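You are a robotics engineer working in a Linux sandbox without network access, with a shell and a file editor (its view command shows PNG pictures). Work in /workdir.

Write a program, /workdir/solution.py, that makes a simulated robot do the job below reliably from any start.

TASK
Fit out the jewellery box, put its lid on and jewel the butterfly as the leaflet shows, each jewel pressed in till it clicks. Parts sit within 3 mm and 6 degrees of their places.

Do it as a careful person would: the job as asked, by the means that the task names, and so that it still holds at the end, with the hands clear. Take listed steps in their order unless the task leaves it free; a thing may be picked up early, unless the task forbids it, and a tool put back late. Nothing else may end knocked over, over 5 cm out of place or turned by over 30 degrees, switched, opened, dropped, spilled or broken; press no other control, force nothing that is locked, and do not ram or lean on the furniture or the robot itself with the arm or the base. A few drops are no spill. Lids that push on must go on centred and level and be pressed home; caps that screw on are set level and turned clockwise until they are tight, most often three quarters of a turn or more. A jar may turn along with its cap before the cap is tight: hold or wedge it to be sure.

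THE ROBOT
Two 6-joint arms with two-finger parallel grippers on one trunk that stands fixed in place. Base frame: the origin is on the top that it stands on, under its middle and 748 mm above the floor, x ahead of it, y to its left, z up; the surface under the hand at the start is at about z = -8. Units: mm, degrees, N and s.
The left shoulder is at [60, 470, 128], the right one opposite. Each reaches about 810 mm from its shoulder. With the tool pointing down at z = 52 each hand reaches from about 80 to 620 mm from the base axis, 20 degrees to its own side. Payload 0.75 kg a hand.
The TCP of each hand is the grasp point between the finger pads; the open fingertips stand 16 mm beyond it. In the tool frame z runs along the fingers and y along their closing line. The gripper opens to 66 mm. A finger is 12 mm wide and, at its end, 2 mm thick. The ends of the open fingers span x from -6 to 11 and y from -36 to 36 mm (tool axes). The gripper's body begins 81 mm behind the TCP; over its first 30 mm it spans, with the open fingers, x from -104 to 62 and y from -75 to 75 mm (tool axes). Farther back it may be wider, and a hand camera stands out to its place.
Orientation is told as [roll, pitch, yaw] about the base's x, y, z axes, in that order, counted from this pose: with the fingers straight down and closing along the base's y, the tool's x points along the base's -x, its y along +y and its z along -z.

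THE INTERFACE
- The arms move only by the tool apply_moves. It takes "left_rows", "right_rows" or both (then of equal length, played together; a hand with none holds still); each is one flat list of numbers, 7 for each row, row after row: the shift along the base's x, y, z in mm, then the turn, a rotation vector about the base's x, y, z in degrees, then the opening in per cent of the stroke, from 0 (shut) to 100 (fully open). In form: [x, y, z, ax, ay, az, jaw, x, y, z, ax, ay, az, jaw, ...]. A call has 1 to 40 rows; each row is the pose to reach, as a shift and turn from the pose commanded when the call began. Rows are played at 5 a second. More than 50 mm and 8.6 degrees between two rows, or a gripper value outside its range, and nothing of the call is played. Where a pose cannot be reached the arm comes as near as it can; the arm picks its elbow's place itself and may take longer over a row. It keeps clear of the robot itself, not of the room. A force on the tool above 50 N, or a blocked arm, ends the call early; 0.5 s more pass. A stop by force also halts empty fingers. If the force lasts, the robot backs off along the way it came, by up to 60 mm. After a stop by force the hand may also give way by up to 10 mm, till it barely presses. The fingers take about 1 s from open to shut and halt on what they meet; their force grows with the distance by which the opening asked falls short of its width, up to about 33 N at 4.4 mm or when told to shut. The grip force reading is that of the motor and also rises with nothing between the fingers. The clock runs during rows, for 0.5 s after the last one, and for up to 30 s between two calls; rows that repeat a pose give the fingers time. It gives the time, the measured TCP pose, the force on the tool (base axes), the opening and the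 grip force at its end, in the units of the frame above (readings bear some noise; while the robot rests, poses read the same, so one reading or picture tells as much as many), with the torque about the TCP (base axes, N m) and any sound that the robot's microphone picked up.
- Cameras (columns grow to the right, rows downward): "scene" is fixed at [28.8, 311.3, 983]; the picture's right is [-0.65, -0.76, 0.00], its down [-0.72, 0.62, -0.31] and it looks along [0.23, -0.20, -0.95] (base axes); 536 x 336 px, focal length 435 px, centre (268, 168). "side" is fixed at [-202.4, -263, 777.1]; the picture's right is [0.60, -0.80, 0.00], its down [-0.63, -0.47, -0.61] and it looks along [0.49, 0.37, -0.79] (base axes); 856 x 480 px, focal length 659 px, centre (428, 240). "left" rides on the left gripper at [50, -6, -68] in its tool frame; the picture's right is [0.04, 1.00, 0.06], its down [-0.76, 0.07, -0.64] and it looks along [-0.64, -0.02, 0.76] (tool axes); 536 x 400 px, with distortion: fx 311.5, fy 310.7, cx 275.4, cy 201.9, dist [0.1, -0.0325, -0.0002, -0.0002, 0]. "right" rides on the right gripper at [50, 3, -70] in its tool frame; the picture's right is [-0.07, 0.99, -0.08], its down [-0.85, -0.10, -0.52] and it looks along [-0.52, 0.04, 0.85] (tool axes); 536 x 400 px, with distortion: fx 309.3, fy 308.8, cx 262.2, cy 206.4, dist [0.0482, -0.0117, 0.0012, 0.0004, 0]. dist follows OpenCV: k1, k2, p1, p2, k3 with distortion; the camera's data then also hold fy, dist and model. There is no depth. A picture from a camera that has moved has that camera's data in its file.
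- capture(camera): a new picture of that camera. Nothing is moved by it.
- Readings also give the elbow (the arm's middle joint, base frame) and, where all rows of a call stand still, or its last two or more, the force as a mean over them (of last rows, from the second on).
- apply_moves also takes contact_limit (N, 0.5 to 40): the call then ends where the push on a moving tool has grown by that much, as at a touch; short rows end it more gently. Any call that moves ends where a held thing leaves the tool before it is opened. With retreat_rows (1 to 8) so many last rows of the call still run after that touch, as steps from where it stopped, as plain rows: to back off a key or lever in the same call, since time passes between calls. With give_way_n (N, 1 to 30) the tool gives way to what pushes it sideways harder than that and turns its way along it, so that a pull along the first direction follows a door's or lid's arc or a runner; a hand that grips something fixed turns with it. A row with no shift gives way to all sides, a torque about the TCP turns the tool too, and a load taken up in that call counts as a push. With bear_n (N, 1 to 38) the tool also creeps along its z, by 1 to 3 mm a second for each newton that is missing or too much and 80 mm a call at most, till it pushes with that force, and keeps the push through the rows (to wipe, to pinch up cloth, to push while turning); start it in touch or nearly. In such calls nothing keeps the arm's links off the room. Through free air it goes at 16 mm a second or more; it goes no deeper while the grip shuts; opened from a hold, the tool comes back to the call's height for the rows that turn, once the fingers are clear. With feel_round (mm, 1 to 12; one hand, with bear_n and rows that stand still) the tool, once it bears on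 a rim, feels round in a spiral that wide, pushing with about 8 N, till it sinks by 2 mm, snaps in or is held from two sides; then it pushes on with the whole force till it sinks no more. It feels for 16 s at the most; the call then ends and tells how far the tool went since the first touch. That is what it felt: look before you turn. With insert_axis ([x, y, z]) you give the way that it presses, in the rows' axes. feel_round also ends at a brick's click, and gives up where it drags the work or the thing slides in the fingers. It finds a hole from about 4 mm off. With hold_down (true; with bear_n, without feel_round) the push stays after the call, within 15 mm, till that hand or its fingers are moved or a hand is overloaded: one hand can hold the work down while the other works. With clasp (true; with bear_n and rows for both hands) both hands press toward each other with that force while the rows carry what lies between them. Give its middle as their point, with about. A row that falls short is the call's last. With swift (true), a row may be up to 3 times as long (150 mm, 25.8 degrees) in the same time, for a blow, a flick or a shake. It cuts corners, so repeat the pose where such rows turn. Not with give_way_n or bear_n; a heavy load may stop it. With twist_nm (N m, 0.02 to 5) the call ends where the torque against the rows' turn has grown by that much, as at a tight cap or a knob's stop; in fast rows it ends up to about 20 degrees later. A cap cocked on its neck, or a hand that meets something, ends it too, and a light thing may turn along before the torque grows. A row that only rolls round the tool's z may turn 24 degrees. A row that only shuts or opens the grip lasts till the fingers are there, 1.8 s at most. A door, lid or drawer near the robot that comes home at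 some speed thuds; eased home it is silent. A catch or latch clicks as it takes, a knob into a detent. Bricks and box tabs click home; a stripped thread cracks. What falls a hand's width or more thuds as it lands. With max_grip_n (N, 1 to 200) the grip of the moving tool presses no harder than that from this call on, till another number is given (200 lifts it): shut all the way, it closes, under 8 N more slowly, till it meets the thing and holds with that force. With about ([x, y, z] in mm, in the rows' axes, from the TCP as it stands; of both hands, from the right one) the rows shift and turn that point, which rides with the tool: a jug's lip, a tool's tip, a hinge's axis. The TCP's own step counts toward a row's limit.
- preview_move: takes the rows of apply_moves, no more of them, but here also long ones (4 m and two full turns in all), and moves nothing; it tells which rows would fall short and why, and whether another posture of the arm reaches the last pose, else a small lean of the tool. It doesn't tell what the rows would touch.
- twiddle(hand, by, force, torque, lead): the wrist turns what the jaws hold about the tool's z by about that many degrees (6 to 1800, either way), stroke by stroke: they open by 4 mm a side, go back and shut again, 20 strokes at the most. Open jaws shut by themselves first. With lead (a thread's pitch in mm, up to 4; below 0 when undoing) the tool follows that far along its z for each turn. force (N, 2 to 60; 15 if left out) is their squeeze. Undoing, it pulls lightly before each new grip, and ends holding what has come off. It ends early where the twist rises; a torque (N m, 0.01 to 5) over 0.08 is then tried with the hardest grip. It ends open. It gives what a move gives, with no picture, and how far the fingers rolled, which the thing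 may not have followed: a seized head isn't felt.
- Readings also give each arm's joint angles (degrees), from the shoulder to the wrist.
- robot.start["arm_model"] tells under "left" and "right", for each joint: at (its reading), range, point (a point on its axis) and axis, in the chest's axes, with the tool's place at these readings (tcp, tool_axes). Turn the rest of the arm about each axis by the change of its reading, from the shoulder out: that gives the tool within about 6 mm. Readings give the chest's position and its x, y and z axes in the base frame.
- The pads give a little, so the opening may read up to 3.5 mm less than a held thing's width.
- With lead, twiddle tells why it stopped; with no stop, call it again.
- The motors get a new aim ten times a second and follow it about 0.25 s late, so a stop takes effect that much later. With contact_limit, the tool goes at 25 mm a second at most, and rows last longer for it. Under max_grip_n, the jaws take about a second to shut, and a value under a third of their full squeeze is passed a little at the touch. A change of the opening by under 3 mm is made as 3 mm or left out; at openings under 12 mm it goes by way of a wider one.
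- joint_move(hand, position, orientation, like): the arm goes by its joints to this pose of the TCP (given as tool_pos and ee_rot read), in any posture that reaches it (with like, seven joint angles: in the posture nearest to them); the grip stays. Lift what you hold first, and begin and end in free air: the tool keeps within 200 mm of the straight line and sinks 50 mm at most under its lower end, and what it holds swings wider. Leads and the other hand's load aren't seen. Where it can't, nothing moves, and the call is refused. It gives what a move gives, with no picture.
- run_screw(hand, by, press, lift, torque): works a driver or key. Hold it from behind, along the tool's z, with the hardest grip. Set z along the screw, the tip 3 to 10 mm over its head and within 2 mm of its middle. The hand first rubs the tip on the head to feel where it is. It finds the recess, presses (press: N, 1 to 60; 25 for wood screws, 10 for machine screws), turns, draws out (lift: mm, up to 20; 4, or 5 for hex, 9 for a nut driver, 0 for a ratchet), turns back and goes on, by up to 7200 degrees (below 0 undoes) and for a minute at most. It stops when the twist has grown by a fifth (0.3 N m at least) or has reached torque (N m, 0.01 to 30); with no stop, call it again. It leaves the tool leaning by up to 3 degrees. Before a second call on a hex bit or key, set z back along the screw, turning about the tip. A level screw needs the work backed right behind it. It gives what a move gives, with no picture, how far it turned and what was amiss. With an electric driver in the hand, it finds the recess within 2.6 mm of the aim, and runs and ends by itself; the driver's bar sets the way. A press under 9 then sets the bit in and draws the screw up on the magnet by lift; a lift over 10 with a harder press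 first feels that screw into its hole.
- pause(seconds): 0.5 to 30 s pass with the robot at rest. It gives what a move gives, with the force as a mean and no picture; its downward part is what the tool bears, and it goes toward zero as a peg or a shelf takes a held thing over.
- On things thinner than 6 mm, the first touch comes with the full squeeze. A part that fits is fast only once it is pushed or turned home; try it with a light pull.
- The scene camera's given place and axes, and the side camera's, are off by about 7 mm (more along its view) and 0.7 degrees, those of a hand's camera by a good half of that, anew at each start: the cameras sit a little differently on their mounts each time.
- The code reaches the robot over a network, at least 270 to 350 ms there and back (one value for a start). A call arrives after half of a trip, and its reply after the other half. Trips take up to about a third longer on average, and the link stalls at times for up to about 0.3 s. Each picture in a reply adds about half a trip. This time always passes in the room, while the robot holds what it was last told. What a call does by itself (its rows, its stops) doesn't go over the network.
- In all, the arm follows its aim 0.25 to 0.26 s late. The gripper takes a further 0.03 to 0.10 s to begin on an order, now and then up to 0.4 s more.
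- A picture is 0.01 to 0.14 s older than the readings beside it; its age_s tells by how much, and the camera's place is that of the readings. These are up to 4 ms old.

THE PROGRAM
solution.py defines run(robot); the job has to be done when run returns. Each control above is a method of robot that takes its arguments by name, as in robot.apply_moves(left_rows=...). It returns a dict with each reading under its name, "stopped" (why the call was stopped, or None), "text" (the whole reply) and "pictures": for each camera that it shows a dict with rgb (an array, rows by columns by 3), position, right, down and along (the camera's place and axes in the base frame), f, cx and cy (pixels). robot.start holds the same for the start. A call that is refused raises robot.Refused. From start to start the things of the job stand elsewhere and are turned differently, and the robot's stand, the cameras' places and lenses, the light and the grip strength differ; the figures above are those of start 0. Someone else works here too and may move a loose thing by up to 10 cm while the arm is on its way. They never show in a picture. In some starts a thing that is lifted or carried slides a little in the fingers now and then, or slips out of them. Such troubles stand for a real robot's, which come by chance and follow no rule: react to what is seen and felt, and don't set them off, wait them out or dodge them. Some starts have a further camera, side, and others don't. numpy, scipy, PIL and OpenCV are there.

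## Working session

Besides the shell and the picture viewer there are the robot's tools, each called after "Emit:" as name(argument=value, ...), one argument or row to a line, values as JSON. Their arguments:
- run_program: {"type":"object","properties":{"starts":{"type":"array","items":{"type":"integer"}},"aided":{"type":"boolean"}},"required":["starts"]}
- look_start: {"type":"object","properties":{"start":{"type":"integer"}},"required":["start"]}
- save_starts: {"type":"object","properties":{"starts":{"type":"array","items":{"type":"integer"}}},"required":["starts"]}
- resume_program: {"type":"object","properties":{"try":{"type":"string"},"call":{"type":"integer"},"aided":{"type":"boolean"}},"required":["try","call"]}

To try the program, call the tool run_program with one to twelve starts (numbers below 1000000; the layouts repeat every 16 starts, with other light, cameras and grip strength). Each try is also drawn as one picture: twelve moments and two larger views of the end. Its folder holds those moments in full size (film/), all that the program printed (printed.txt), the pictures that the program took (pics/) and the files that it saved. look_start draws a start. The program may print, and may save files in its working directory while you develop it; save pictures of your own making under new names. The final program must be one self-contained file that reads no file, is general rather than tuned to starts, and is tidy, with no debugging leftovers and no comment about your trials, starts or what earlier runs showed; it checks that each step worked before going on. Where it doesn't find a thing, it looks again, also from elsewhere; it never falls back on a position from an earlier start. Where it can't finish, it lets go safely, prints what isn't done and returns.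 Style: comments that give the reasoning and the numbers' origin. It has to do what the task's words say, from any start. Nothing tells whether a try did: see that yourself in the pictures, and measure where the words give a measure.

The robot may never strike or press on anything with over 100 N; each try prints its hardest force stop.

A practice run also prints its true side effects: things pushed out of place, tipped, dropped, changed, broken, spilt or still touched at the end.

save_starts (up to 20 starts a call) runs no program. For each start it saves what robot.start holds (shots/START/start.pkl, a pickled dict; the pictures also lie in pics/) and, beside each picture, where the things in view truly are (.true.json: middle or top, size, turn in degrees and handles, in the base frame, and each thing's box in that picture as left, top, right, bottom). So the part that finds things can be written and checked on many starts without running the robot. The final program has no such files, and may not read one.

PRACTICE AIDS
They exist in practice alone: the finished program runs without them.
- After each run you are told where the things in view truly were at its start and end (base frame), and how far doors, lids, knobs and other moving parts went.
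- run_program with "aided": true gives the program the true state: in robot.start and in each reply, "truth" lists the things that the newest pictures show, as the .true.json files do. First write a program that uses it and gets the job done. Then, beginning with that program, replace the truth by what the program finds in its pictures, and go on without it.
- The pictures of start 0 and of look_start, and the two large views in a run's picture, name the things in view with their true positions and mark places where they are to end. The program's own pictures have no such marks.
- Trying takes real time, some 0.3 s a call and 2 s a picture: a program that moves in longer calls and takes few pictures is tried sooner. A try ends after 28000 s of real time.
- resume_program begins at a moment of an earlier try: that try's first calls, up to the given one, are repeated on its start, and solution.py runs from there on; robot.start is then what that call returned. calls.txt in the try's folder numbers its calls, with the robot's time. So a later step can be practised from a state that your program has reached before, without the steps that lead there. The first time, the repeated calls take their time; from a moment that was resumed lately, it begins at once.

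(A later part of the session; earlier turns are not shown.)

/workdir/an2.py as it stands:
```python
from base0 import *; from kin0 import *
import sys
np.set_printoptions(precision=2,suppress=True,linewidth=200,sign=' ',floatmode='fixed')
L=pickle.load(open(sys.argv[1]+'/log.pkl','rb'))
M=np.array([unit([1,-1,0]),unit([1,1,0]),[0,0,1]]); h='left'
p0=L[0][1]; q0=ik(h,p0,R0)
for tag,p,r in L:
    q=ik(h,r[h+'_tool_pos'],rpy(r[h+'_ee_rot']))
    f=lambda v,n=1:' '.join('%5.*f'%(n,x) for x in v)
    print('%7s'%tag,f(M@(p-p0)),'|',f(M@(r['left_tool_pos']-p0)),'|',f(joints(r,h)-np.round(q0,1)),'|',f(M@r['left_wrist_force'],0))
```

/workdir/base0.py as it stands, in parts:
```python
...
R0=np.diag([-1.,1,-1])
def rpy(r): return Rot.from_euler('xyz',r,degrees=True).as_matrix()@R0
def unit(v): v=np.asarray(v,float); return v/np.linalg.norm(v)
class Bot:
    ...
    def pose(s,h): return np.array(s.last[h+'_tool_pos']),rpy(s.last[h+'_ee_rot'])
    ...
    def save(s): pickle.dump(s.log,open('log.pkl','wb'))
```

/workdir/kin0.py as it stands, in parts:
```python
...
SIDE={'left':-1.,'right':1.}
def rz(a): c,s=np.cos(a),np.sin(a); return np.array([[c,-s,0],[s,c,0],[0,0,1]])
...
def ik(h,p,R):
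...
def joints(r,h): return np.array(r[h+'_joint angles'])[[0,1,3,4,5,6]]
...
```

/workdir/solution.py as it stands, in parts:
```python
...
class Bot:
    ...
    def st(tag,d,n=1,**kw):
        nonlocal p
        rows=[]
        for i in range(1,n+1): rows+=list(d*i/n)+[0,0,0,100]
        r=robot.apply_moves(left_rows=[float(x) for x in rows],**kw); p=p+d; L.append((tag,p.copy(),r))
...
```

```bash
cd /workdir && python3 an2.py runs/006_start2
```

```text
      s   0.0   0.0   0.0 |  -0.8  -0.9  -1.7 |   0.1   0.4  -0.2   0.0   0.6   0.2 |     0     0     4
   tiny   0.0   0.0   0.0 |  -1.0  -1.0  -2.3 |   0.1   0.4   0.0   0.0   0.4   0.1 |     2     0     5
   tiny   0.0   0.0   0.0 |  -1.0  -1.0  -2.3 |   0.1   0.4   0.0   0.0   0.4   0.1 |     1    -0     5
   tiny   0.0   0.0   0.0 |  -1.1  -0.9  -2.3 |   0.1   0.4   0.0   0.0   0.4   0.1 |     1    -1     4
   tiny   0.0   0.0   0.0 |  -1.1  -0.9  -2.3 |   0.1   0.4   0.0   0.0   0.4   0.1 |     1     0     5
   tiny   0.0   0.0   0.0 |  -1.1  -0.9  -2.3 |   0.1   0.4   0.0   0.0   0.4   0.1 |     2    -0     5
   tiny   0.0   0.0   0.0 |  -1.1  -0.9  -2.3 |   0.1   0.4   0.0   0.0   0.4   0.1 |     2     0     4
   tiny   0.0   0.0   0.0 |  -1.1  -0.9  -2.3 |   0.1   0.4   0.0   0.0   0.4   0.1 |     1     0     5
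   tiny   0.0   0.0   0.0 |  -1.1  -0.9  -2.3 |   0.1   0.4   0.0   0.0   0.4   0.1 |     1    -0     6
  tan.4  -0.0   0.4   0.0 |  -1.1  -0.9  -2.3 |   0.1   0.4   0.0   0.0   0.4   0.1 |     1    -1     5
  tan.4  -0.0   0.8   0.0 |  -1.0  -0.6  -2.5 |   0.1   0.4   0.0   0.0   0.4   0.0 |    -3    -0     3
  tan.4  -0.0   1.2   0.0 |  -0.8  -0.1  -2.6 |   0.0   0.4   0.0   0.0   0.4  -0.1 |    -2    -0     3
  tan.4  -0.0   1.6   0.0 |  -0.8   0.2  -2.6 |   0.0   0.4   0.0   0.0   0.4  -0.1 |    -3    -1     3
  tan.4  -0.0   2.0   0.0 |  -0.8   1.7  -2.8 |  -0.2   0.4   0.0   0.0   0.4  -0.3 |     1    -0     3
  tan.4  -0.0   2.4   0.0 |  -0.8   1.7  -2.8 |  -0.2   0.4   0.0   0.0   0.4  -0.3 |     1    -1     3
  tan.4   0.0   2.8   0.0 |  -0.8   1.7  -2.8 |  -0.2   0.4   0.0   0.0   0.4  -0.3 |     0     0     5
  tan.4  -0.0   3.2   0.0 |  -0.8   1.9  -2.8 |  -0.2   0.4  -0.1   0.0   0.4  -0.4 |    -2    -1     4
  tan.4   0.0   3.6   0.0 |  -1.1   3.0  -2.8 |  -0.4   0.4  -0.1   0.0   0.4  -0.5 |     0    -0     4
  tan.4  -0.0   4.0   0.0 |  -1.1   3.0  -2.8 |  -0.4   0.4  -0.1   0.0   0.4  -0.5 |     0    -1     3
  tan.4   0.0   4.4   0.0 |  -1.1   3.0  -2.8 |  -0.4   0.4  -0.1   0.0   0.4  -0.5 |    -0    -0     4
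  tan.4  -0.0   4.8   0.0 |  -1.1   3.3  -2.8 |  -0.4   0.4  -0.1   0.0   0.4  -0.5 |    -2    -0     3
  tan.4  -0.0   5.2   0.0 |  -1.0   4.5  -2.8 |  -0.6   0.4  -0.1   0.0   0.4  -0.7 |     1     0     4
  tan.4   0.0   5.6   0.0 |  -1.0   4.5  -2.8 |  -0.6   0.4  -0.1   0.0   0.4  -0.7 |    -0     1     5
 tan-.4  -0.0   5.2   0.0 |  -1.0   4.5  -2.8 |  -0.6   0.4  -0.1   0.0   0.4  -0.7 |     1    -1     4
 tan-.4  -0.0   4.8   0.0 |  -1.1   4.6  -2.9 |  -0.6   0.4   0.0   0.0   0.4  -0.7 |     2    -0     4
 tan-.4   0.0   4.4   0.0 |  -1.1   4.6  -2.9 |  -0.6   0.4   0.0   0.0   0.4  -0.7 |     2    -1     5
 tan-.4  -0.0   4.0   0.0 |  -1.1   4.6  -2.9 |  -0.6   0.4   0.0   0.0   0.4  -0.7 |     0    -0     5
 tan-.4   0.0   3.6   0.0 |  -1.1   4.6  -2.9 |  -0.6   0.4   0.0   0.0   0.4  -0.7 |    -0     0     3
 tan-.4  -0.0   3.2   0.0 |  -1.1   4.6  -2.9 |  -0.6   0.4   0.0   0.0   0.4  -0.7 |     0     0     4
 tan-.4   0.0   2.8   0.0 |  -1.1   3.7  -3.1 |  -0.5   0.4   0.0   0.0   0.4  -0.6 |     2     0     5
 tan-.4  -0.0   2.4   0.0 |  -1.1   3.7  -3.1 |  -0.5   0.4   0.0   0.0   0.4  -0.6 |     2    -0     4
 tan-.4  -0.0   2.0   0.0 |  -1.3   3.2  -3.4 |  -0.4   0.4   0.1   0.0   0.4  -0.5 |     3     0     5
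 tan-.4  -0.0   1.6   0.0 |  -1.3   3.2  -3.4 |  -0.4   0.4   0.1   0.0   0.4  -0.5 |     3     0     4
 tan-.4  -0.0   1.2   0.0 |  -1.3   3.2  -3.4 |  -0.4   0.4   0.1   0.0   0.4  -0.5 |     3     0     4
 tan-.4  -0.0   0.8   0.0 |  -1.5   2.5  -3.8 |  -0.3   0.4   0.2   0.0   0.3  -0.4 |    -0     0     3
   tan2   0.0   2.8   0.0 |  -1.6   2.3  -3.8 |  -0.3   0.4   0.2   0.0   0.3  -0.3 |    -4     1     2
   tan2  -0.0   4.8   0.0 |  -1.5   3.5  -3.6 |  -0.4   0.4   0.2   0.0   0.3  -0.5 |     2    -0     4
   tan2  -0.0   6.8   0.0 |  -1.6   5.9  -4.2 |  -0.7   0.4   0.2   0.0   0.3  -0.8 |     3    -0     4
   tan2   0.0   8.8   0.0 |  -1.7   7.1  -4.2 |  -1.0   0.4   0.2   0.0   0.3  -1.0 |     2    -1     5
   tan2   0.0  10.8   0.0 |  -1.9   9.0  -4.1 |  -1.2   0.4   0.2   0.0   0.3  -1.2 |     2    -0     4
   tan2   0.0  12.8   0.0 |  -1.8  11.2  -4.1 |  -1.5   0.4   0.2   0.0   0.3  -1.6 |    -2    -1     2
   dn.5   0.0  12.8  -0.5 |  -1.8  11.2  -4.1 |  -1.5   0.4   0.2   0.0   0.3  -1.6 |    -1    -0     3
   dn.5   0.0  12.8  -1.0 |  -1.4  11.6  -4.1 |  -1.5   0.4   0.2   0.0   0.2  -1.6 |     1    -0     4
   dn.5   0.0  12.8  -1.5 |  -1.4  11.6  -4.1 |  -1.5   0.4   0.2   0.0   0.2  -1.6 |     2     0     5
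   dn.5   0.0  12.8  -2.0 |  -1.2  11.4  -4.5 |  -1.5   0.5   0.2   0.0   0.1  -1.6 |     0    -0     4
   dn.5   0.0  12.8  -2.5 |  -1.2  11.4  -4.5 |  -1.5   0.5   0.2   0.0   0.1  -1.6 |     0    -1     5
   dn.5   0.0  12.8  -3.0 |  -1.4  11.6  -6.1 |  -1.5   0.5   0.5   0.0  -0.2  -1.6 |     1     0     5
   dn.5   0.0  12.8  -3.5 |  -1.4  11.6  -6.1 |  -1.5   0.5   0.5   0.0  -0.2  -1.6 |     1    -0     4
   dn.5   0.0  12.8  -4.0 |  -1.2  11.5  -6.9 |  -1.5   0.6   0.5   0.0  -0.2  -1.6 |    -1    -0     5
   dn.5   0.0  12.8  -4.5 |  -0.9  11.5  -7.3 |  -1.5   0.6   0.5   0.0  -0.3  -1.6 |    -0    -0     5
   dn.5   0.0  12.8  -5.0 |  -0.7  12.0  -7.5 |  -1.6   0.7   0.5   0.0  -0.4  -1.7 |     1    -0     4
   dn.5   0.0  12.8  -5.5 |  -1.1  12.2  -8.2 |  -1.6   0.7   0.7   0.0  -0.5  -1.7 |     1    -0     5
   dn.5   0.0  12.8  -6.0 |  -0.8  12.2  -8.7 |  -1.6   0.7   0.7   0.0  -0.6  -1.7 |     1    -0     5
    dn2   0.0  12.8  -8.0 |  -1.0  12.0 -10.0 |  -1.6   0.7   1.0   0.0  -0.9  -1.7 |     1     1     5
    dn2   0.0  12.8 -10.0 |  -1.1  12.0 -12.3 |  -1.6   0.8   1.3   0.0  -1.3  -1.7 |     2    -1     5
    dn2   0.0  12.8 -12.0 |  -1.4  12.2 -14.2 |  -1.6   0.8   1.7  -0.1  -1.7  -1.7 |     1    -1     6
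    dn2   0.0  12.8 -14.0 |  -1.1  12.0 -16.0 |  -1.6   0.9   1.8  -0.1  -2.0  -1.7 |     2    -0     5
    dn2   0.0  12.8 -16.0 |  -0.8  12.0 -17.3 |  -1.6   1.0   1.9  -0.1  -2.3  -1.7 |     1     0     4
    dn2   0.0  12.8 -18.0 |  -1.2  12.1 -19.6 |  -1.6   1.1   2.3  -0.1  -2.7  -1.7 |     1    -0     4
    dn2   0.0  12.8 -20.0 |  -1.5  12.1 -21.4 |  -1.6   1.1   2.7  -0.1  -3.1  -1.7 |     1    -0     4
    dn2   0.0  12.8 -22.0 |  -0.8  12.0 -24.5 |  -1.6   1.4   2.9  -0.1  -3.5  -1.7 |     1    -0     4
dn4slow   0.0  12.8 -26.0 |  -1.6  12.0 -27.8 |  -1.6   1.5   3.4  -0.1  -4.1  -1.7 |     1    -0     5
dn4slow   0.0  12.8 -30.0 |  -1.2  12.1 -31.8 |  -1.6   1.7   3.8  -0.1  -4.8  -1.7 |     1     0     6
dn4slow   0.0  12.8 -34.0 |  -1.1  12.2 -36.4 |  -1.6   2.0   4.3  -0.1  -5.5  -1.7 |     1     1     6
dn4slow   0.0  12.8 -38.0 |  -1.6  12.1 -40.0 |  -1.6   2.1   4.8  -0.1  -6.2  -1.7 |     0    -0     4
dn4slow   0.0  12.8 -42.0 |  -1.3  12.2 -44.5 |  -1.6   2.4   5.4  -0.1  -7.0  -1.7 |     1     0     4
  rad.7   0.7  12.8 -42.0 |  -1.5  12.2 -45.7 |  -1.6   2.5   5.4  -0.1  -7.0  -1.7 |    -4     0     2
  rad.7   1.4  12.8 -42.0 |  -1.5  12.1 -46.2 |  -1.6   2.6   5.4  -0.1  -7.0  -1.7 |    -8    -1    -0
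  rad.7   2.1  12.8 -42.0 |  -1.5  12.1 -46.3 |  -1.6   2.6   5.4  -0.1  -7.0  -1.7 |    -7    -0     0
  rad.7   2.8  12.8 -42.0 |  -1.3  12.4 -48.1 |  -1.6   2.9   5.3  -0.1  -7.0  -1.7 |   -12    -0    -1
  rad.7   3.5  12.8 -42.0 |  -0.1  12.1 -47.9 |  -1.6   3.0   5.0  -0.1  -7.0  -1.7 |   -12     0    -2
  rad.7   4.2  12.8 -42.0 |   0.4  12.1 -47.6 |  -1.6   3.1   4.9  -0.1  -7.0  -1.7 |   -12     1    -2
  rad.7   4.9  12.8 -42.0 |   1.8  12.2 -48.3 |  -1.6   3.3   4.6  -0.1  -6.9  -1.7 |   -10    -1    -1
  rad.7   5.6  12.8 -42.0 |   1.8  12.2 -48.2 |  -1.6   3.3   4.6  -0.1  -6.9  -1.7 |   -12     0    -2
  rad.7   6.3  12.8 -42.0 |   2.7  12.2 -49.0 |  -1.6   3.6   4.4  -0.1  -6.9  -1.7 |   -12    -0    -2
  rad.7   7.0  12.8 -42.0 |   2.8  12.2 -49.0 |  -1.6   3.6   4.4  -0.1  -6.9  -1.7 |   -10     0    -1
  rad.7   7.7  12.8 -42.0 |   3.8  12.3 -49.0 |  -1.6   3.8   4.1  -0.1  -6.9  -1.7 |   -13    -1    -2
  rad.7   8.4  12.8 -42.0 |   4.6  12.5 -49.0 |  -1.6   3.9   3.9  -0.1  -6.8  -1.7 |   -11     0    -2
  rad.7   9.1  12.8 -42.0 |   5.7  12.4 -48.7 |  -1.6   4.1   3.7  -0.1  -6.7  -1.7 |   -12    -1    -2
  rad.7   9.8  12.8 -42.0 |   6.4  12.5 -48.7 |  -1.6   4.2   3.4  -0.1  -6.6  -1.7 |   -13     0    -2
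 rad-.7   9.1  12.8 -42.0 |   6.4  12.5 -48.7 |  -1.6   4.2   3.4  -0.1  -6.6  -1.7 |   -10    -1    -1
 rad-.7   8.4  12.8 -42.0 |   6.4  12.5 -48.7 |  -1.6   4.2   3.5  -0.1  -6.6  -1.7 |    -3    -0    -0
 rad-.7   7.7  12.8 -42.0 |   6.4  12.5 -48.7 |  -1.6   4.2   3.5  -0.1  -6.6  -1.7 |    -3     0    -0
 rad-.7   7.0  12.8 -42.0 |   6.4  12.5 -48.7 |  -1.6   4.2   3.5  -0.1  -6.7  -1.7 |     5     0     2
 rad-.7   6.3  12.8 -42.0 |   6.4  12.5 -48.7 |  -1.6   4.2   3.5  -0.1  -6.7  -1.7 |     4     1     3
 rad-.7   5.6  12.8 -42.0 |   5.2  12.4 -49.9 |  -1.6   4.2   3.7  -0.1  -6.7  -1.7 |     7     0     2
 rad-.7   4.9  12.8 -42.0 |   5.2  12.4 -49.9 |  -1.6   4.2   3.7  -0.1  -6.7  -1.7 |     8     1     2
 rad-.7   4.2  12.8 -42.0 |   3.3  12.5 -51.6 |  -1.6   4.2   4.0  -0.1  -6.7  -1.7 |    10    -1     1
 rad-.7   3.5  12.8 -42.0 |   2.2  12.4 -52.9 |  -1.6   4.2   4.3  -0.1  -6.7  -1.7 |    11     1     1
 rad-.7   2.8  12.8 -42.0 |   0.8  12.3 -54.2 |  -1.6   4.2   4.6  -0.1  -6.7  -1.7 |    14     1    -1
 rad-.7   2.1  12.8 -42.0 |   0.4  12.2 -54.7 |  -1.6   4.2   4.7  -0.1  -6.8  -1.7 |    15     0    -0
 rad-.7   1.4  12.8 -42.0 |   0.2  12.1 -54.8 |  -1.6   4.2   4.8  -0.1  -6.8  -1.7 |    14     1    -1
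 rad-.7   0.7  12.8 -42.0 |  -1.1  12.2 -55.0 |  -1.6   4.0   5.0  -0.1  -6.9  -1.7 |    16     1    -1
 rad-.7   0.0  12.8 -42.0 |  -1.6  12.2 -55.1 |  -1.6   3.9   5.2  -0.1  -6.9  -1.7 |    15    -1    -0
  up1.5   0.0  12.8 -40.5 |  -1.6  12.1 -53.9 |  -1.6   3.8   5.2  -0.1  -6.9  -1.7 |    13     0    -1
  up1.5   0.0  12.8 -39.0 |  -1.5  12.4 -53.4 |  -1.6   3.6   5.2  -0.1  -6.9  -1.7 |    10     1    -4
  up1.5   0.0  12.8 -37.5 |  -2.3  12.1 -52.4 |  -1.6   3.6   5.2  -0.1  -6.7  -1.7 |     6    -0    -5
  up1.5   0.0  12.8 -36.0 |  -3.0  12.1 -52.0 |  -1.6   3.5   5.2  -0.1  -6.5  -1.7 |     6    -0    -6
  up1.5   0.0  12.8 -34.5 |  -3.8  12.2 -50.8 |  -1.6   3.4   5.1  -0.1  -6.1  -1.7 |     3    -0    -6
  up1.5   0.0  12.8 -33.0 |  -4.2  12.0 -50.1 |  -1.6   3.3   5.1  -0.1  -5.9  -1.7 |     2     0    -7
  up1.5   0.0  12.8 -31.5 |  -3.3  12.1 -46.9 |  -1.6   3.2   4.7  -0.1  -5.4  -1.7 |     2     0    -7
  up1.5   0.0  12.8 -30.0 |  -4.0  12.2 -46.4 |  -1.6   3.1   4.6  -0.1  -5.3  -1.7 |     3     0    -7
  up1.5   0.0  12.8 -28.5 |  -3.7  12.1 -45.2 |  -1.6   3.1   4.5  -0.1  -5.1  -1.7 |     2     0    -7
  up1.5   0.0  12.8 -27.0 |  -4.0  12.1 -43.5 |  -1.6   2.9   4.4  -0.1  -4.8  -1.7 |     2     0    -7
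  up1.5   0.0  12.8 -25.5 |  -3.4  11.9 -42.1 |  -1.6   2.9   4.1  -0.1  -4.6  -1.7 |     2    -1    -6
  up1.5   0.0  12.8 -24.0 |  -3.6  12.0 -40.4 |  -1.6   2.8   3.9  -0.1  -4.2  -1.7 |     3    -1    -6
  up1.5   0.0  12.8 -22.5 |  -3.7  12.1 -39.0 |  -1.6   2.7   3.7  -0.1  -4.0  -1.7 |     3    -0    -6
  up1.5   0.0  12.8 -21.0 |  -3.3  12.1 -37.3 |  -1.6   2.7   3.4  -0.1  -3.7  -1.7 |     2    -1    -7
   dn10   0.0  12.8 -31.0 |  -1.1  12.1 -39.8 |  -1.6   2.7   3.9  -0.1  -5.0  -1.7 |    10     1     2
      0   0.0  12.8 -31.0 |  -1.1  12.0 -39.9 |  -1.6   2.7   3.9  -0.1  -5.1  -1.7 |     9    -0     3
   dn10   0.0  12.8 -41.0 |  -1.8  12.2 -46.4 |  -1.6   2.7   5.3  -0.1  -6.8  -1.7 |     4     0     4
      0   0.0  12.8 -41.0 |  -1.8  12.2 -46.5 |  -1.6   2.7   5.3  -0.1  -6.9  -1.7 |     5    -1     4
   dn10   0.0  12.8 -51.0 |  -1.0  12.3 -53.1 |  -1.6   2.9   6.2  -0.1  -8.4  -1.7 |     1     1     5
      0   0.0  12.8 -51.0 |  -1.8  12.2 -54.1 |  -1.6   2.9   6.4  -0.1  -8.6  -1.7 |     2     1     4
   dn10   0.0  12.8 -61.0 |  -1.1  12.4 -63.0 |  -1.6   3.6   7.3  -0.1 -10.2  -1.7 |     1    -1     6
      0   0.0  12.8 -61.0 |  -1.6  12.4 -64.0 |  -1.6   3.6   7.5  -0.1 -10.4  -1.7 |     2     0     6
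   dn10   0.0  12.8 -71.0 |  -1.7  12.7 -72.9 |  -1.6   4.2   8.3  -0.1 -11.8  -1.7 |     1    -1     5
      0   0.0  12.8 -71.0 |  -1.7  12.7 -73.1 |  -1.6   4.2   8.4  -0.1 -11.9  -1.7 |     1    -0     4
   dn10   0.0  12.8 -81.0 |  -1.8  12.4 -82.4 |  -1.7   4.9   9.3  -0.1 -13.5  -1.7 |     1    -1     4
      0   0.0  12.8 -81.0 |  -1.5  12.5 -83.3 |  -1.7   5.0   9.3  -0.1 -13.6  -1.7 |     1    -0     5
```

```bash
cd /workdir
cat base0.py kin0.py > solution.py; cat >> solution.py <<'E'
def run(robot):
    b=Bot(robot); L=[]; rng=np.random.default_rng(1)
    T={t['name']:np.array(t['centre']) for t in robot.start['truth']}
    mount={}
    for h in SIDE:
        p,R=b.pose(h); P=robot.start['pictures'][h]
        mount[h]=(R.T@(P['position']-p),R.T@np.array([P['right'],P['down'],P['along']]).T)
    def shot(h,tag,r):
        c=robot.capture(camera=h); L.append(dict(tag=tag,h=h,r=r,pic=c['pictures'][h],truth=c['truth']))
        T.update({t['name']:np.array(t['centre']) for t in c['truth']})
    def jm(h,p,R):
        q=ik(h,p,R)
        return robot.joint_move(hand=h,position=[float(x) for x in p],orientation=[float(x) for x in Rot.from_matrix(R@R0).as_euler('xyz',degrees=True)],like=[float(x) for x in np.insert(q,2,0)])
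    def views(h,tag,tgt,n,dist,zmin):
        V=[]
        for k in range(5000):
            R=rpy([rng.uniform(-10,10),rng.uniform(-8,25),rng.uniform(-180,180)])
            d=R@mount[h][1]@unit([0,-0.27,1]); off=-d*rng.uniform(*dist)-R@mount[h][0]; p=tgt()+off
            q=ik(h,p,R)
            if q is None or p[2]<zmin or p[0]>400 or p[0]<140 or abs(q[5])>170 or q[1]>66 or q[2]<25 or q[2]>150 or np.hypot(p[0]-60,abs(p[1])-470)<190 or q[4]>120: continue
            V.append((q[5],off,R))
            if len(V)==n: break
        for _,off,R in sorted(V,key=lambda v:v[0]):
            try: r=jm(h,tgt()+off,R); r=robot.pause(seconds=0.5)
            except Exception as e: print(tag,e); continue
            shot(h,tag,r)
    jm('right',[250,-520,250],rpy([0,0,0])); r=jm('left',[200,680,250],rpy([0,0,0]))
    shot('scene','clear',r); shot('side','clear',r)
    for h,p in (('left',[380,250,220]),('right',[250,-150,220])):
        jm(h,p,rpy([0,-10,0]))
        for j in (0,20,50,100):
            r=robot.apply_moves(**{h+'_rows':[0,0,0,0,0,0,j]*3}); shot(h,'jaw',r); print(j,r[h+'_finger_gap'],r[h+'_grasp_force'])
    tray=lambda:T['long divider']+[-25,0,-10]
    views('right','tray',tray,14,(160,330),80)
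    jm('right',[250,-520,250],rpy([0,0,0]))
    views('left','tray',tray,6,(160,330),100)
    views('left','box',lambda:T['walnut jewellery box'],20,(190,340),110)
    views('left','lid',lambda:T['butterfly lid'],18,(150,330),100)
    pickle.dump(L,open('log.pkl','wb'))
E
```

```text
(no output)
```

Emit:
run_program(
  starts=[1,12],
  aided=true,
)

```text
start 1: the program ran to its end; ended at 236 s after 197 calls; force stops 0; side effects: none; picture: runs/007_start1/film.png
truly, at the start (base frame, mm): walnut jewellery box middle [312.0, 174.0, 23.0], turned 175.0 degrees; butterfly lid middle [324.0, 387.0, 16.0], turned -46.0 degrees; long divider middle [306.0, -86.0, 23.0], turned 81.0 degrees; short divider middle [356.0, -48.0, 23.0], turned 86.0 degrees; short divider middle [398.0, -56.0, 23.0], turned 86.0 degrees; purple ring pad middle [390.0, -180.0, 25.0], turned -61.0 degrees; large teal jewel middle [281.0, 41.0, 8.0], turned 176.0 degrees; large teal jewel middle [280.0, -42.0, 13.0], turned 167.0 degrees; small pink jewel middle [193.0, -125.0, 7.0], turned 92.0 degrees; small pink jewel middle [327.0, 40.0, 8.0], turned -40.0 degrees; small blue jewel middle [274.0, -126.0, 13.0], turned 117.0 degrees; small blue jewel middle [298.0, -198.0, 8.0], turned 60.0 degrees; large purple jewel middle [248.0, -195.0, 8.0], turned -50.0 degrees; large purple jewel middle [277.0, -84.0, 13.0], turned 27.0 degrees; small teal jewel middle [238.0, -39.0, 13.0], turned 108.0 degrees; small teal jewel middle [414.0, -56.0, 8.0], turned 24.0 degrees
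truly, at the end (base frame, mm): walnut jewellery box middle [312.0, 174.0, 23.0], turned 175.0 degrees; butterfly lid middle [324.0, 387.0, 16.0], turned -46.0 degrees; long divider middle [306.0, -86.0, 23.0], turned 81.0 degrees; short divider middle [356.0, -48.0, 23.0], turned 86.0 degrees; short divider middle [398.0, -56.0, 23.0], turned 86.0 degrees; purple ring pad middle [390.0, -180.0, 25.0], turned -61.0 degrees; large teal jewel middle [281.0, 41.0, 8.0], turned 176.0 degrees; large teal jewel middle [280.0, -42.0, 13.0], turned 167.0 degrees; small pink jewel middle [193.0, -125.0, 7.0], turned 92.0 degrees; small pink jewel middle [327.0, 40.0, 8.0], turned -40.0 degrees; small blue jewel middle [274.0, -126.0, 13.0], turned 117.0 degrees; small blue jewel middle [298.0, -198.0, 8.0], turned 60.0 degrees; large purple jewel middle [248.0, -195.0, 8.0], turned -50.0 degrees; large purple jewel middle [277.0, -84.0, 13.0], turned 27.0 degrees; small teal jewel middle [238.0, -39.0, 13.0], turned 108.0 degrees; jewellery box leaflet middle [572.0, 203.0, 121.0], turned -104.0 degrees
0 0.0 24.4
20 12.9 0.0
50 33.0 0.1
100 66.1 0.2
0 0.0 24.2
20 12.9 0.1
50 33.0 0.0
100 66.1 0.2

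start 12: the program ran to its end; ended at 225 s after 179 calls; force stops 0; side effects: none; picture: runs/007_start12/film.png
truly, at the start (base frame, mm): walnut jewellery box middle [266.0, 6.0, 17.0], turned 172.0 degrees; butterfly lid middle [245.0, 264.0, 11.0], turned 120.0 degrees; long divider middle [331.0, -241.0, 17.0], turned 91.0 degrees; short divider middle [360.0, -198.0, 17.0], turned 91.0 degrees; short divider middle [401.0, -206.0, 17.0], turned 90.0 degrees; purple ring pad middle [379.0, -306.0, 19.0], turned 18.0 degrees; large teal jewel middle [241.0, -159.0, 8.0], turned -161.0 degrees; large teal jewel middle [246.0, -327.0, 8.0], turned -145.0 degrees; small pink jewel middle [245.0, -285.0, 7.0], turned -70.0 degrees; small pink jewel middle [283.0, -158.0, 7.0], turned 36.0 degrees; small blue jewel middle [220.0, -114.0, 2.0], turned -27.0 degrees; small blue jewel middle [300.0, -353.0, 2.0], turned -14.0 degrees; large purple jewel middle [285.0, -242.0, 8.0], turned 58.0 degrees; large purple jewel middle [275.0, -114.0, 3.0], turned -162.0 degrees; small teal jewel middle [287.0, -284.0, 7.0], turned 168.0 degrees; small teal jewel middle [390.0, -110.0, 2.0], turned 115.0 degrees
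truly, at the end (base frame, mm): walnut jewellery box middle [266.0, 6.0, 17.0], turned 172.0 degrees; butterfly lid middle [245.0, 264.0, 11.0], turned 120.0 degrees; long divider middle [331.0, -241.0, 17.0], turned 91.0 degrees; short divider middle [360.0, -198.0, 17.0], turned 91.0 degrees; short divider middle [401.0, -206.0, 17.0], turned 90.0 degrees; purple ring pad middle [379.0, -306.0, 19.0], turned 18.0 degrees; large teal jewel middle [241.0, -159.0, 8.0], turned -161.0 degrees; large teal jewel middle [246.0, -327.0, 8.0], turned -145.0 degrees; small pink jewel middle [245.0, -285.0, 7.0], turned -70.0 degrees; small pink jewel middle [283.0, -158.0, 7.0], turned 36.0 degrees; small blue jewel middle [220.0, -114.0, 2.0], turned -27.0 degrees; small blue jewel middle [300.0, -353.0, 2.0], turned -14.0 degrees; large purple jewel middle [285.0, -242.0, 8.0], turned 58.0 degrees; large purple jewel middle [275.0, -114.0, 3.0], turned -162.0 degrees; small teal jewel middle [287.0, -284.0, 7.0], turned 168.0 degrees; small teal jewel middle [390.0, -110.0, 2.0], turned 115.0 degrees
0 0.0 21.1
20 13.0 0.1
50 32.9 0.1
100 66.0 0.1
0 0.0 18.7
20 13.0 0.1
50 32.9 0.1
100 66.0 0.1
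```

```bash
cd /workdir && cat > du.py <<'E'
import pickle,cv2,numpy as np
np.set_printoptions(precision=2,suppress=True,linewidth=200)
def load(r): return pickle.load(open(f'runs/{r}/log.pkl','rb'))
def sheet(ims,cols,out='v/a.png',scale=1,labels=None):
    o=[]
    for i,im in enumerate(ims):
        im=np.ascontiguousarray(np.clip(im,0,255).astype(np.uint8))
        if im.ndim==2: im=np.dstack([im]*3)
        if scale!=1: im=cv2.resize(im,None,fx=scale,fy=scale,interpolation=cv2.INTER_CUBIC if scale>1 else cv2.INTER_AREA)
        im=im.copy(); cv2.putText(im,str(labels[i] if labels is not None else i),(3,14),0,0.45,(255,0,0),1); o.append(im)
    H=max(i.shape[0] for i in o); W=max(i.shape[1] for i in o)
    o=[np.pad(i,((0,H-i.shape[0]),(0,W-i.shape[1]),(0,0))) for i in o]
    while len(o)%cols: o.append(o[0]*0)
    cv2.imwrite(out,np.vstack([np.hstack(o[i:i+cols]) for i in range(0,len(o),cols)])[...,::-1])
E
python3 -c "
from du import *
L=load('007_start1'); print([(i,l['tag'],l['h'][0]) for i,l in enumerate(L) if i==0 or (l['tag'],l['h'])!=(L[i-1]['tag'],L[i-1]['h'])])
print({t['name']:t for l in L for t in l['truth'] if 'leaflet' in t['name']}, {t['name'] for l in L for t in l['truth']})
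I=[2,3,4]+list(range(10,19))
sheet([L[i]['pic']['rgb'] for i in I],3,labels=I,scale=1.15)
"
```

```text
[(0, 'clear', 's'), (1, 'clear', 's'), (2, 'jaw', 'l'), (6, 'jaw', 'r'), (10, 'tray', 'r'), (24, 'tray', 'l'), (30, 'box', 'l'), (50, 'lid', 'l')]
{'jewellery box leaflet': {'name': 'jewellery box leaflet', 'centre': [572.0, 203.0, 121.0], 'size': [389.0, 178.0, 246.0], 'yaw': -104.0, 'tilt': 0, 'foot_top_z': [-2.0, 243.0]}} {'large purple jewel', 'jewel board', 'jewellery box leaflet', 'purple ring pad', 'small pink jewel', 'short divider', 'walnut jewellery box', 'butterfly lid', 'small blue jewel', 'small teal jewel', 'long divider', 'large teal jewel'}
```

View /workdir/v/a.png

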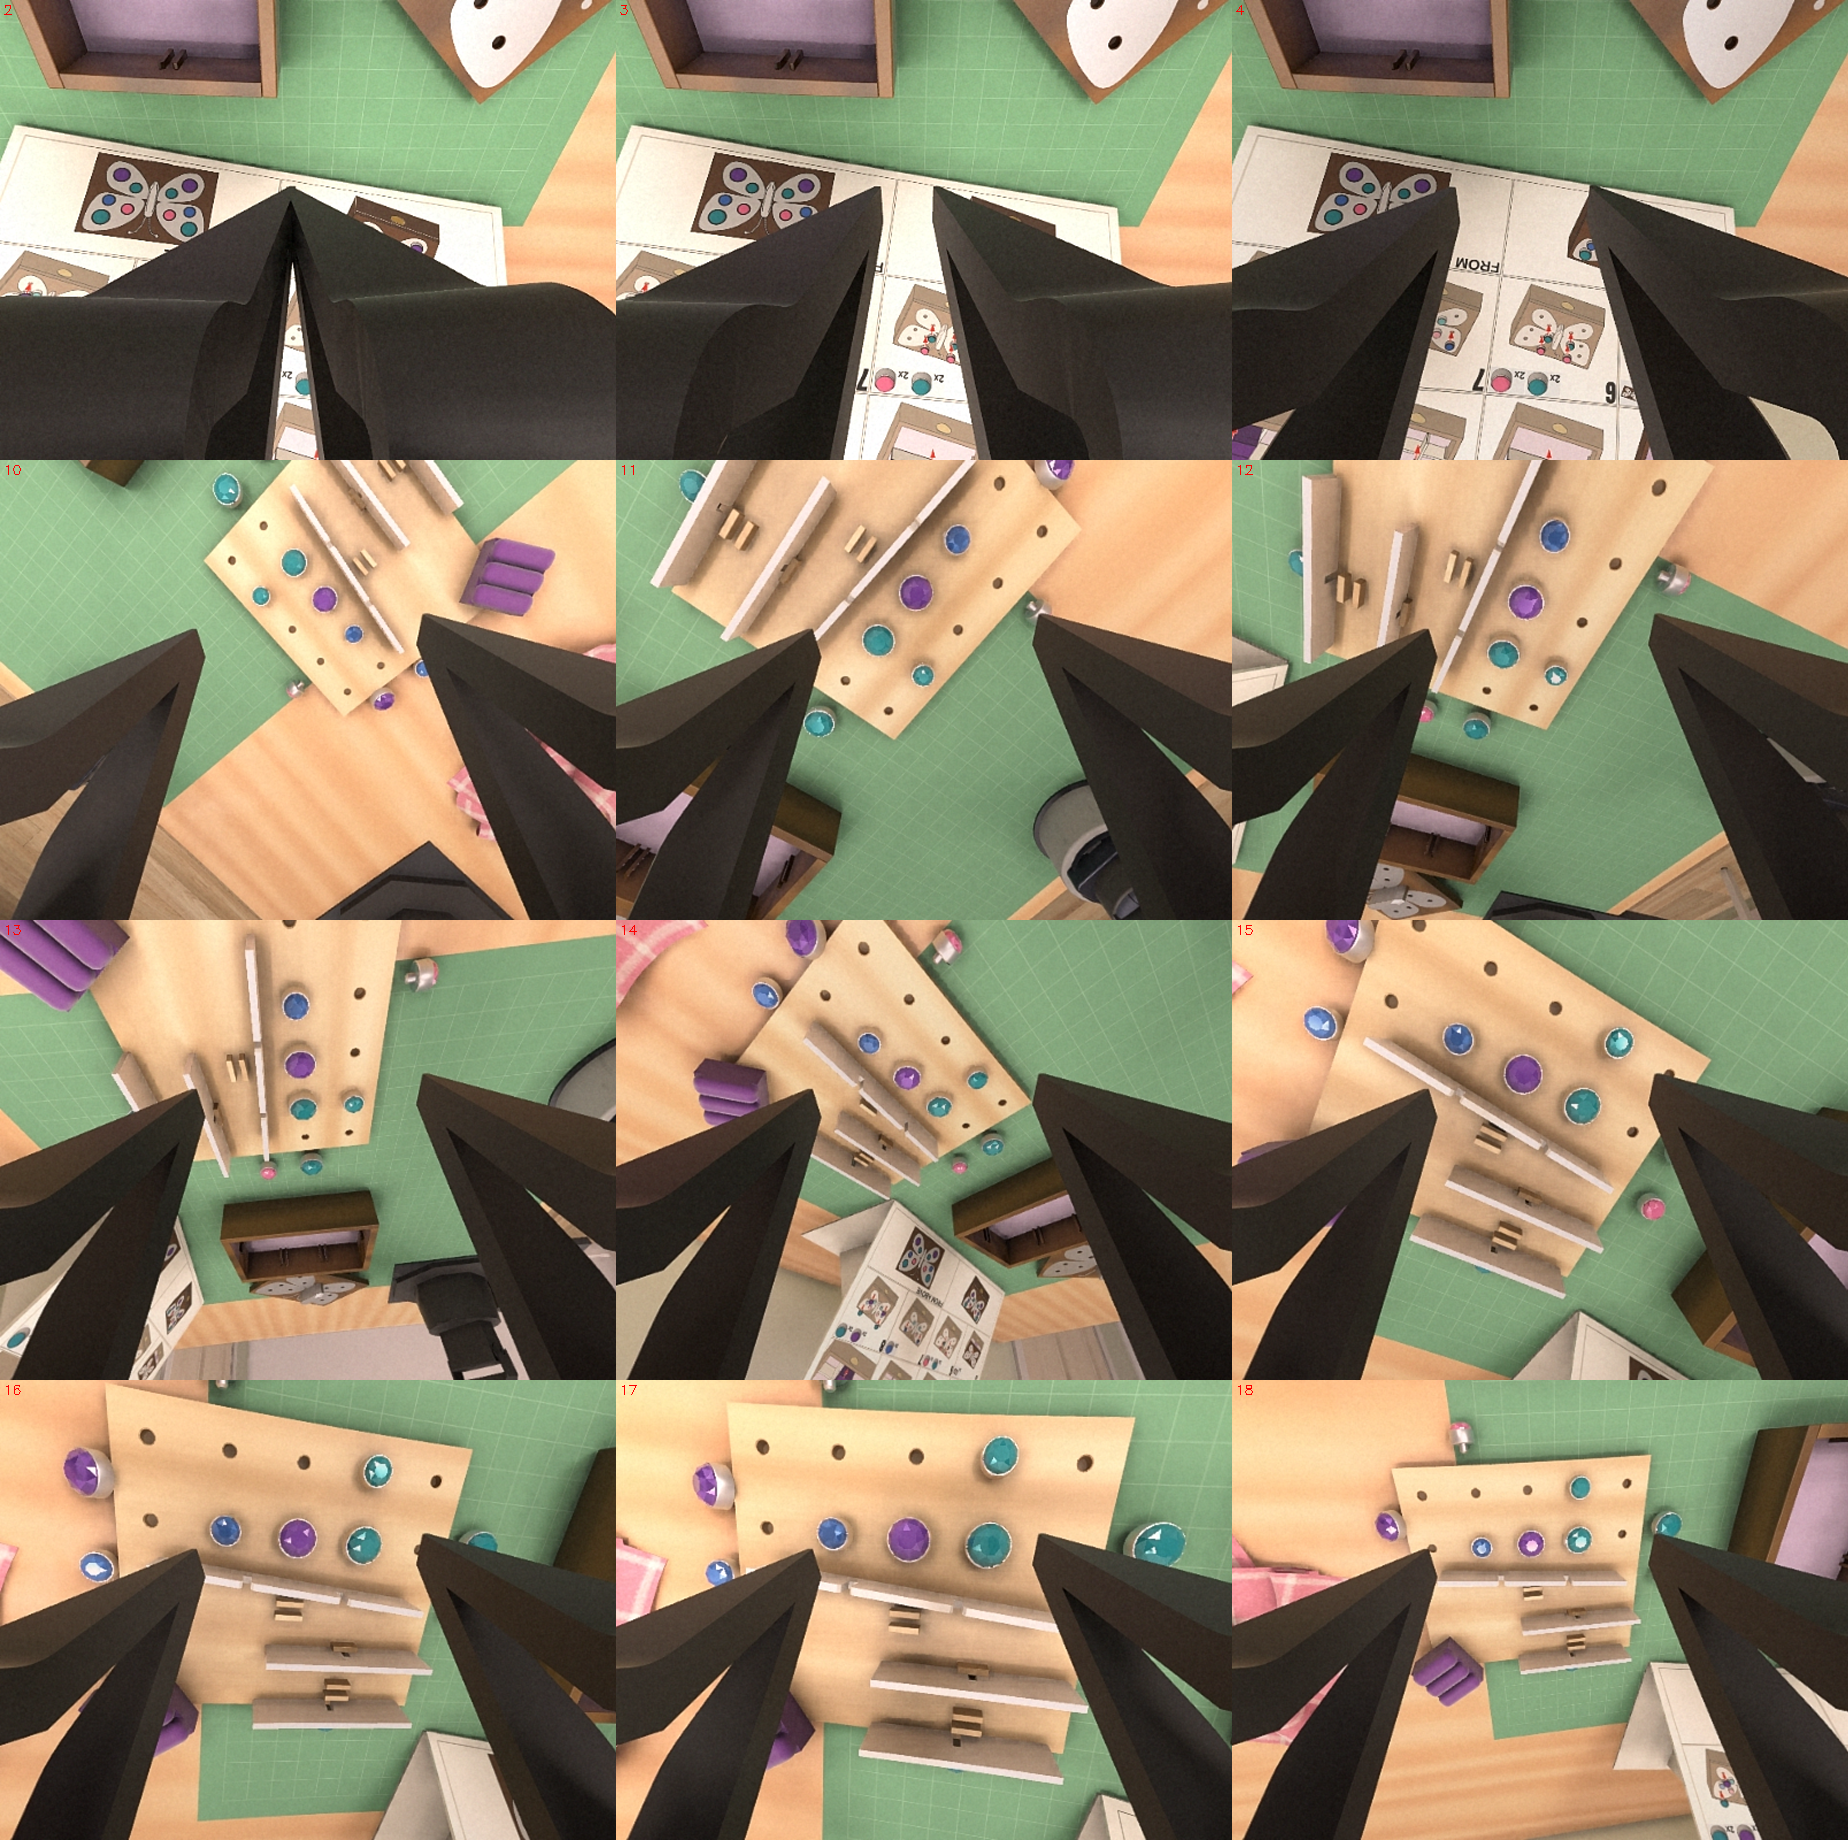

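```bash
cd /workdir && cat > lid0.py <<'E'
from du import *; from base0 import *; from kin0 import *
from scipy.optimize import least_squares
# first guess from the leaflet picture
H=cv2.getPerspectiveTransform(np.float32([(763,1190),(1035,1214),(1015,1393),(757,1373)]),np.float32([(-90,65),(90,65),(90,-65),(-90,-65)]))
g=cv2.perspectiveTransform(np.float32([[(939,1271),(929,1320),(979,1288),(988,1250),(961,1347),(852,1263),(854,1314),(810,1274),(805,1233),(818,1336)]]),H)[0]
half=(g[:5]+g[5:]*[-1,1])/2; print(half)
def holes(half): return np.c_[np.vstack([half,half*[-1,1]]),np.zeros(10)]
def K(P): return np.array([[P['f'],0,P['cx']-.5],[0,P.get('fy',P['f']),P['cy']-.5],[0,0,1]]),np.array(P.get('dist',np.zeros(5)),float)
def proj(P,Xc):
    return cv2.projectPoints(np.asarray(Xc,float),np.zeros(3),np.zeros(3),*K(P))[0][:,0]
def dark(im):
    g=im.astype(np.float32).mean(2); bg=cv2.morphologyEx(cv2.GaussianBlur(g,(0,0),1),cv2.MORPH_CLOSE,cv2.getStructuringElement(cv2.MORPH_ELLIPSE,(31,31)))
    m=(g<0.6*bg).astype(np.uint8); n,lab,st,c=cv2.connectedComponentsWithStats(m); out=[]
    for i in range(1,n):
        if 12<st[i,4]<700 and st[i,4]>0.6*st[i,2]*st[i,3] and st[i,1]>1:
            mm=cv2.dilate((lab==i).astype(np.uint8),np.ones((3,3)))>0; w=np.clip((0.8-g/bg)/0.4,0,1)*mm; y,x=np.nonzero(mm)
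            out.append([(w[y,x]*x).sum()/w.sum(),(w[y,x]*y).sum()/w.sum()])
    return np.array(out)
if __name__=='__main__':
  D=[]
  for run in ('007_start1','007_start12'):
    L=load(run); T={t['name']:t for l in L for t in l['truth']}; t=T['butterfly lid']; print(T.get('jewel board'))
    Ro=rz(np.radians(t['yaw'])); po=np.array(t['centre'])+[0,0,-1]
    for i,l in enumerate(L):
        if l['tag']!='lid': continue
        P=l['pic']; Rc=np.array([P['right'],P['down'],P['along']]); X=holes(half)
        u=proj(P,(X@Ro.T+po-P['position'])@Rc.T); d=dark(P['rgb']); best=None
        for a in u:
            for b_ in d:
                if np.linalg.norm(a-b_)>60: continue
                dd=np.linalg.norm((u+b_-a)[:,None]-d[None],axis=2); sc=np.clip(12-dd.min(1),0,None).sum()
                if best is None or sc>best[0]: best=(sc,dd.argmin(1),dd.min(1)<12)
        _,j,ok=best
        rv=cv2.Rodrigues(Rc@Ro)[0]; tv=(Rc@(po-P['position'])).reshape(3,1)
        for it in range(3):
            if ok.sum()<5: break
            _,rv,tv=cv2.solvePnP(X[ok],d[j[ok]],*K(P),rv,tv,True)
            u=cv2.projectPoints(X,rv,tv,*K(P))[0][:,0]; dd=np.linalg.norm(u[:,None]-d[None],axis=2); j=dd.argmin(1); ok=dd.min(1)<(8,3,2)[it]
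        if ok.sum()>=7: D.append(dict(run=run,i=i,P=P,ok=ok,uv=d[j[ok]],x=np.r_[rv.ravel(),tv.ravel()],Ro=Ro,po=po,r=l['r']))
  def res(x):
    X=holes(x[:10].reshape(5,2)); out=[[(x[6]-half[3,0])*10,(x[7]-half[3,1])*10]]
    for k,d in enumerate(D):
        y=x[10+6*k:16+6*k]; out.append((cv2.projectPoints(X[d['ok']],y[:3],y[3:],*K(d['P']))[0][:,0]-d['uv']).ravel())
    return np.concatenate(out)
  s=least_squares(res,np.r_[half.ravel(),np.concatenate([d['x'] for d in D])],loss='soft_l1',f_scale=.2,x_scale='jac')
  print(len(D),np.std(s.fun),s.x[:10].reshape(5,2))
  gx,gy=np.meshgrid(np.arange(-100,100.01,.125),np.arange(75,-75.01,-.125)); G=np.c_[gx.ravel(),gy.ravel(),gx.ravel()*0]; A=[]
  for k,d in enumerate(D):
    d['x']=y=s.x[10+6*k:16+6*k]
    if d['run']!='007_start1': continue
    Xc=G@cv2.Rodrigues(y[:3])[0].T+y[3:]; P=d['P']; x_,y_=Xc[:,0]/Xc[:,2],Xc[:,1]/Xc[:,2]; r2=x_*x_+y_*y_; k1,k2,p1,p2,_=P['dist']; f=1+k1*r2+k2*r2*r2
    u=(x_*f+2*p1*x_*y_+p2*(r2+2*x_*x_))*P['f']+P['cx']-.5; v=(y_*f+2*p2*x_*y_+p1*(r2+2*y_*y_))*P['fy']+P['cy']-.5
    A.append(cv2.remap(P['rgb'],u.reshape(gx.shape).astype('f'),v.reshape(gx.shape).astype('f'),cv2.INTER_CUBIC))
  M=np.dstack([np.median([a[...,c] for a in A],0) for c in range(3)]).astype(np.uint8); np.save('lidtex.npy',M); sheet([M],1,scale=.6)
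  pickle.dump((s.x[:10],D),open('lid0.pkl','wb'))
  for d in D:
    P=d['P']; Rc=np.array([P['right'],P['down'],P['along']]).T; R=cv2.Rodrigues(d['x'][:3])[0]
    Rt=d['Ro']@R.T; ct=d['po']-Rt@d['x'][3:]; dR=Rt@Rc.T; p=np.array(d['r']['left_tool_pos'])
    print(d['i'],joints(d['r'],'left').round(0),Rot.from_matrix(dR).as_rotvec(degrees=True).round(1),(ct+dR@(p-P['position'])-p).round(1))
E
python3 lid0.py
```

```text
[[ 29.35  19.98]
 [ 25.65 -15.93]
 [ 57.2   10.04]
 [ 61.27  37.82]
 [ 49.26 -33.91]]
{'name': 'jewel board', 'centre': [307.0, -86.0, 8.0], 'size': [204.0, 184.0, 20.0], 'yaw': -94.0, 'tilt': 0, 'foot_top_z': [-2.0, 18.0]}
None
36 0.09524217663958122 [[ 29.65  20.02]
 [ 25.68 -15.55]
 [ 57.31  10.13]
 [ 61.27  37.82]
 [ 49.41 -33.34]]
50 [  -4.   -9.   99.    8.   93. -150.] [-2.  -3.3 -2.8] [ 1.5 -0.6 -2.9]
51 [  14.  -20.  126.   -0.   69. -119.] [-2.1 -1.9 -2.6] [ 0.1 -1.6 -1.8]
52 [  32.  -20.  135.  -18.   59. -115.] [-1.9 -0.2 -2.8] [-2.5 -3.  -2.7]
53 [  24.  -23.  140.  -10.   52. -109.] [-1.7 -1.2 -2.4] [-1.2 -2.1 -1.2]
54 [  8.  -5. 112.   4.  84. -96.] [-2.8 -2.2 -2.4] [-1.6 -1.6 -3.3]
55 [ 32. -15. 123. -15.  75. -88.] [-2.5  0.1 -3. ] [-4.  -2.5 -4.1]
56 [  3. -10. 112.   7.  87. -81.] [-2.6 -2.5 -2.5] [-1.4 -2.1 -3.3]
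57 [ 28.  -6. 118. -12.  77. -77.] [-3.  -0.1 -2.7] [-4.6 -2.3 -4.2]
58 [ 17. -28. 118.  -4.  86. -61.] [-2.5 -1.3 -3.3] [-2.6 -2.9 -3.8]
59 [ 28.  -2.  92. -10. 106. -53.] [-3.8  0.4 -3.4] [-4.6 -1.2 -6.2]
60 [ 25. -30. 129.  -5.  74. -15.] [-2.2 -0.8 -3. ] [-4.6 -6.2 -2.9]
61 [ 22. -25. 112.  -3.  94. -15.] [-2.7 -1.  -3.5] [-4.3 -6.6 -3.9]
62 [ 18.  -8. 110.   2.  89.  10.] [-3.6 -1.1 -2.7] [-3.6 -5.9 -3.4]
63 [ 10.  -9. 112.   9.  84.  30.] [-3.2 -2.2 -2.3] [-1.7 -6.5 -1.8]
64 [ -9.  -9. 102.  22. 100.  46.] [-2.7 -4.2 -1.9] [ 0.9 -4.7 -1.1]
65 [ 30. -16. 116.  -4.  80.  78.] [-3.2 -0.6 -3.1] [-3.1 -8.3 -3. ]
66 [  2. -32. 119.  15.  80. 105.] [-1.5 -3.5 -2.5] [ 3.  -6.   1.4]
67 [ 21.  -0.  92.   0.  95. 132.] [-3.5 -1.6 -3.1] [-0.5 -5.8 -4.1]
44 [  39.  -14.  123.    7.   64. -159.] [1.8 1.  2.7] [ 0.7  4.2 -5.2]
45 [  32.   -9.  112.    6.   78. -127.] [2.2 1.2 2.8] [-1.1  3.3 -4.6]
46 [  44.   -5.  103.   -4.   84. -124.] [2.1 0.3 3.1] [ 0.9  5.4 -4.2]
47 [ 57.  -1. 117. -13.  74. -71.] [ 1.6 -0.9  3.1] [ 2.1  5.9 -1.6]
48 [ 34. -11. 120.   6.  79. -46.] [2.1 1.2 2.7] [-0.9  1.2 -3.5]
49 [ 47.  -5. 107.  -4.  94. -25.] [ 1.9 -0.2  3. ] [ 0.6  3.5 -2.9]
50 [ 49. -15. 131.  -4.  62. -20.] [1.4 0.8 2.8] [ 2.2  2.2 -3.4]
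51 [ 39.  -3. 112.  10.  88.  32.] [2.2 0.4 2.6] [ 0.7  2.2 -3.5]
52 [ 41. -16. 129.   9.  68.  37.] [1.6 1.1 2.6] [ 2.6  1.1 -4.1]
53 [ 58. -21. 126.  -4.  77.  37.] [1.3 0.1 3. ] [ 4.9  2.1 -4.1]
54 [ 24. -18. 113.  23.  95.  47.] [1.8 1.6 2.4] [ 0.1  0.9 -6. ]
55 [ 34.  -8. 112.  19.  84.  91.] [2.4 1.1 2.4] [ 1.5  2.  -5.2]
56 [ 62. -13. 120.  -3.  76.  92.] [ 1.3 -0.4  3. ] [ 6.8  3.8 -3.6]
57 [ 61.  -5. 112.  -3.  81. 109.] [ 1.4 -0.8  2.9] [ 6.3  4.9 -2.9]
58 [ 61.  -9. 106.  -0.  84. 126.] [ 1.5 -0.5  3. ] [ 6.4  5.3 -4.7]
59 [ 40. -20. 132.  14.  58. 127.] [1.5 1.1 2.5] [ 2.7  2.7 -5.7]
60 [ 46. -29. 137.   7.  53. 148.] [1.2 0.9 2.6] [ 4.   3.  -6.2]
61 [ 37. -13. 111.  12.  77. 158.] [1.8 1.  2.8] [ 1.7  4.2 -6.2]
```

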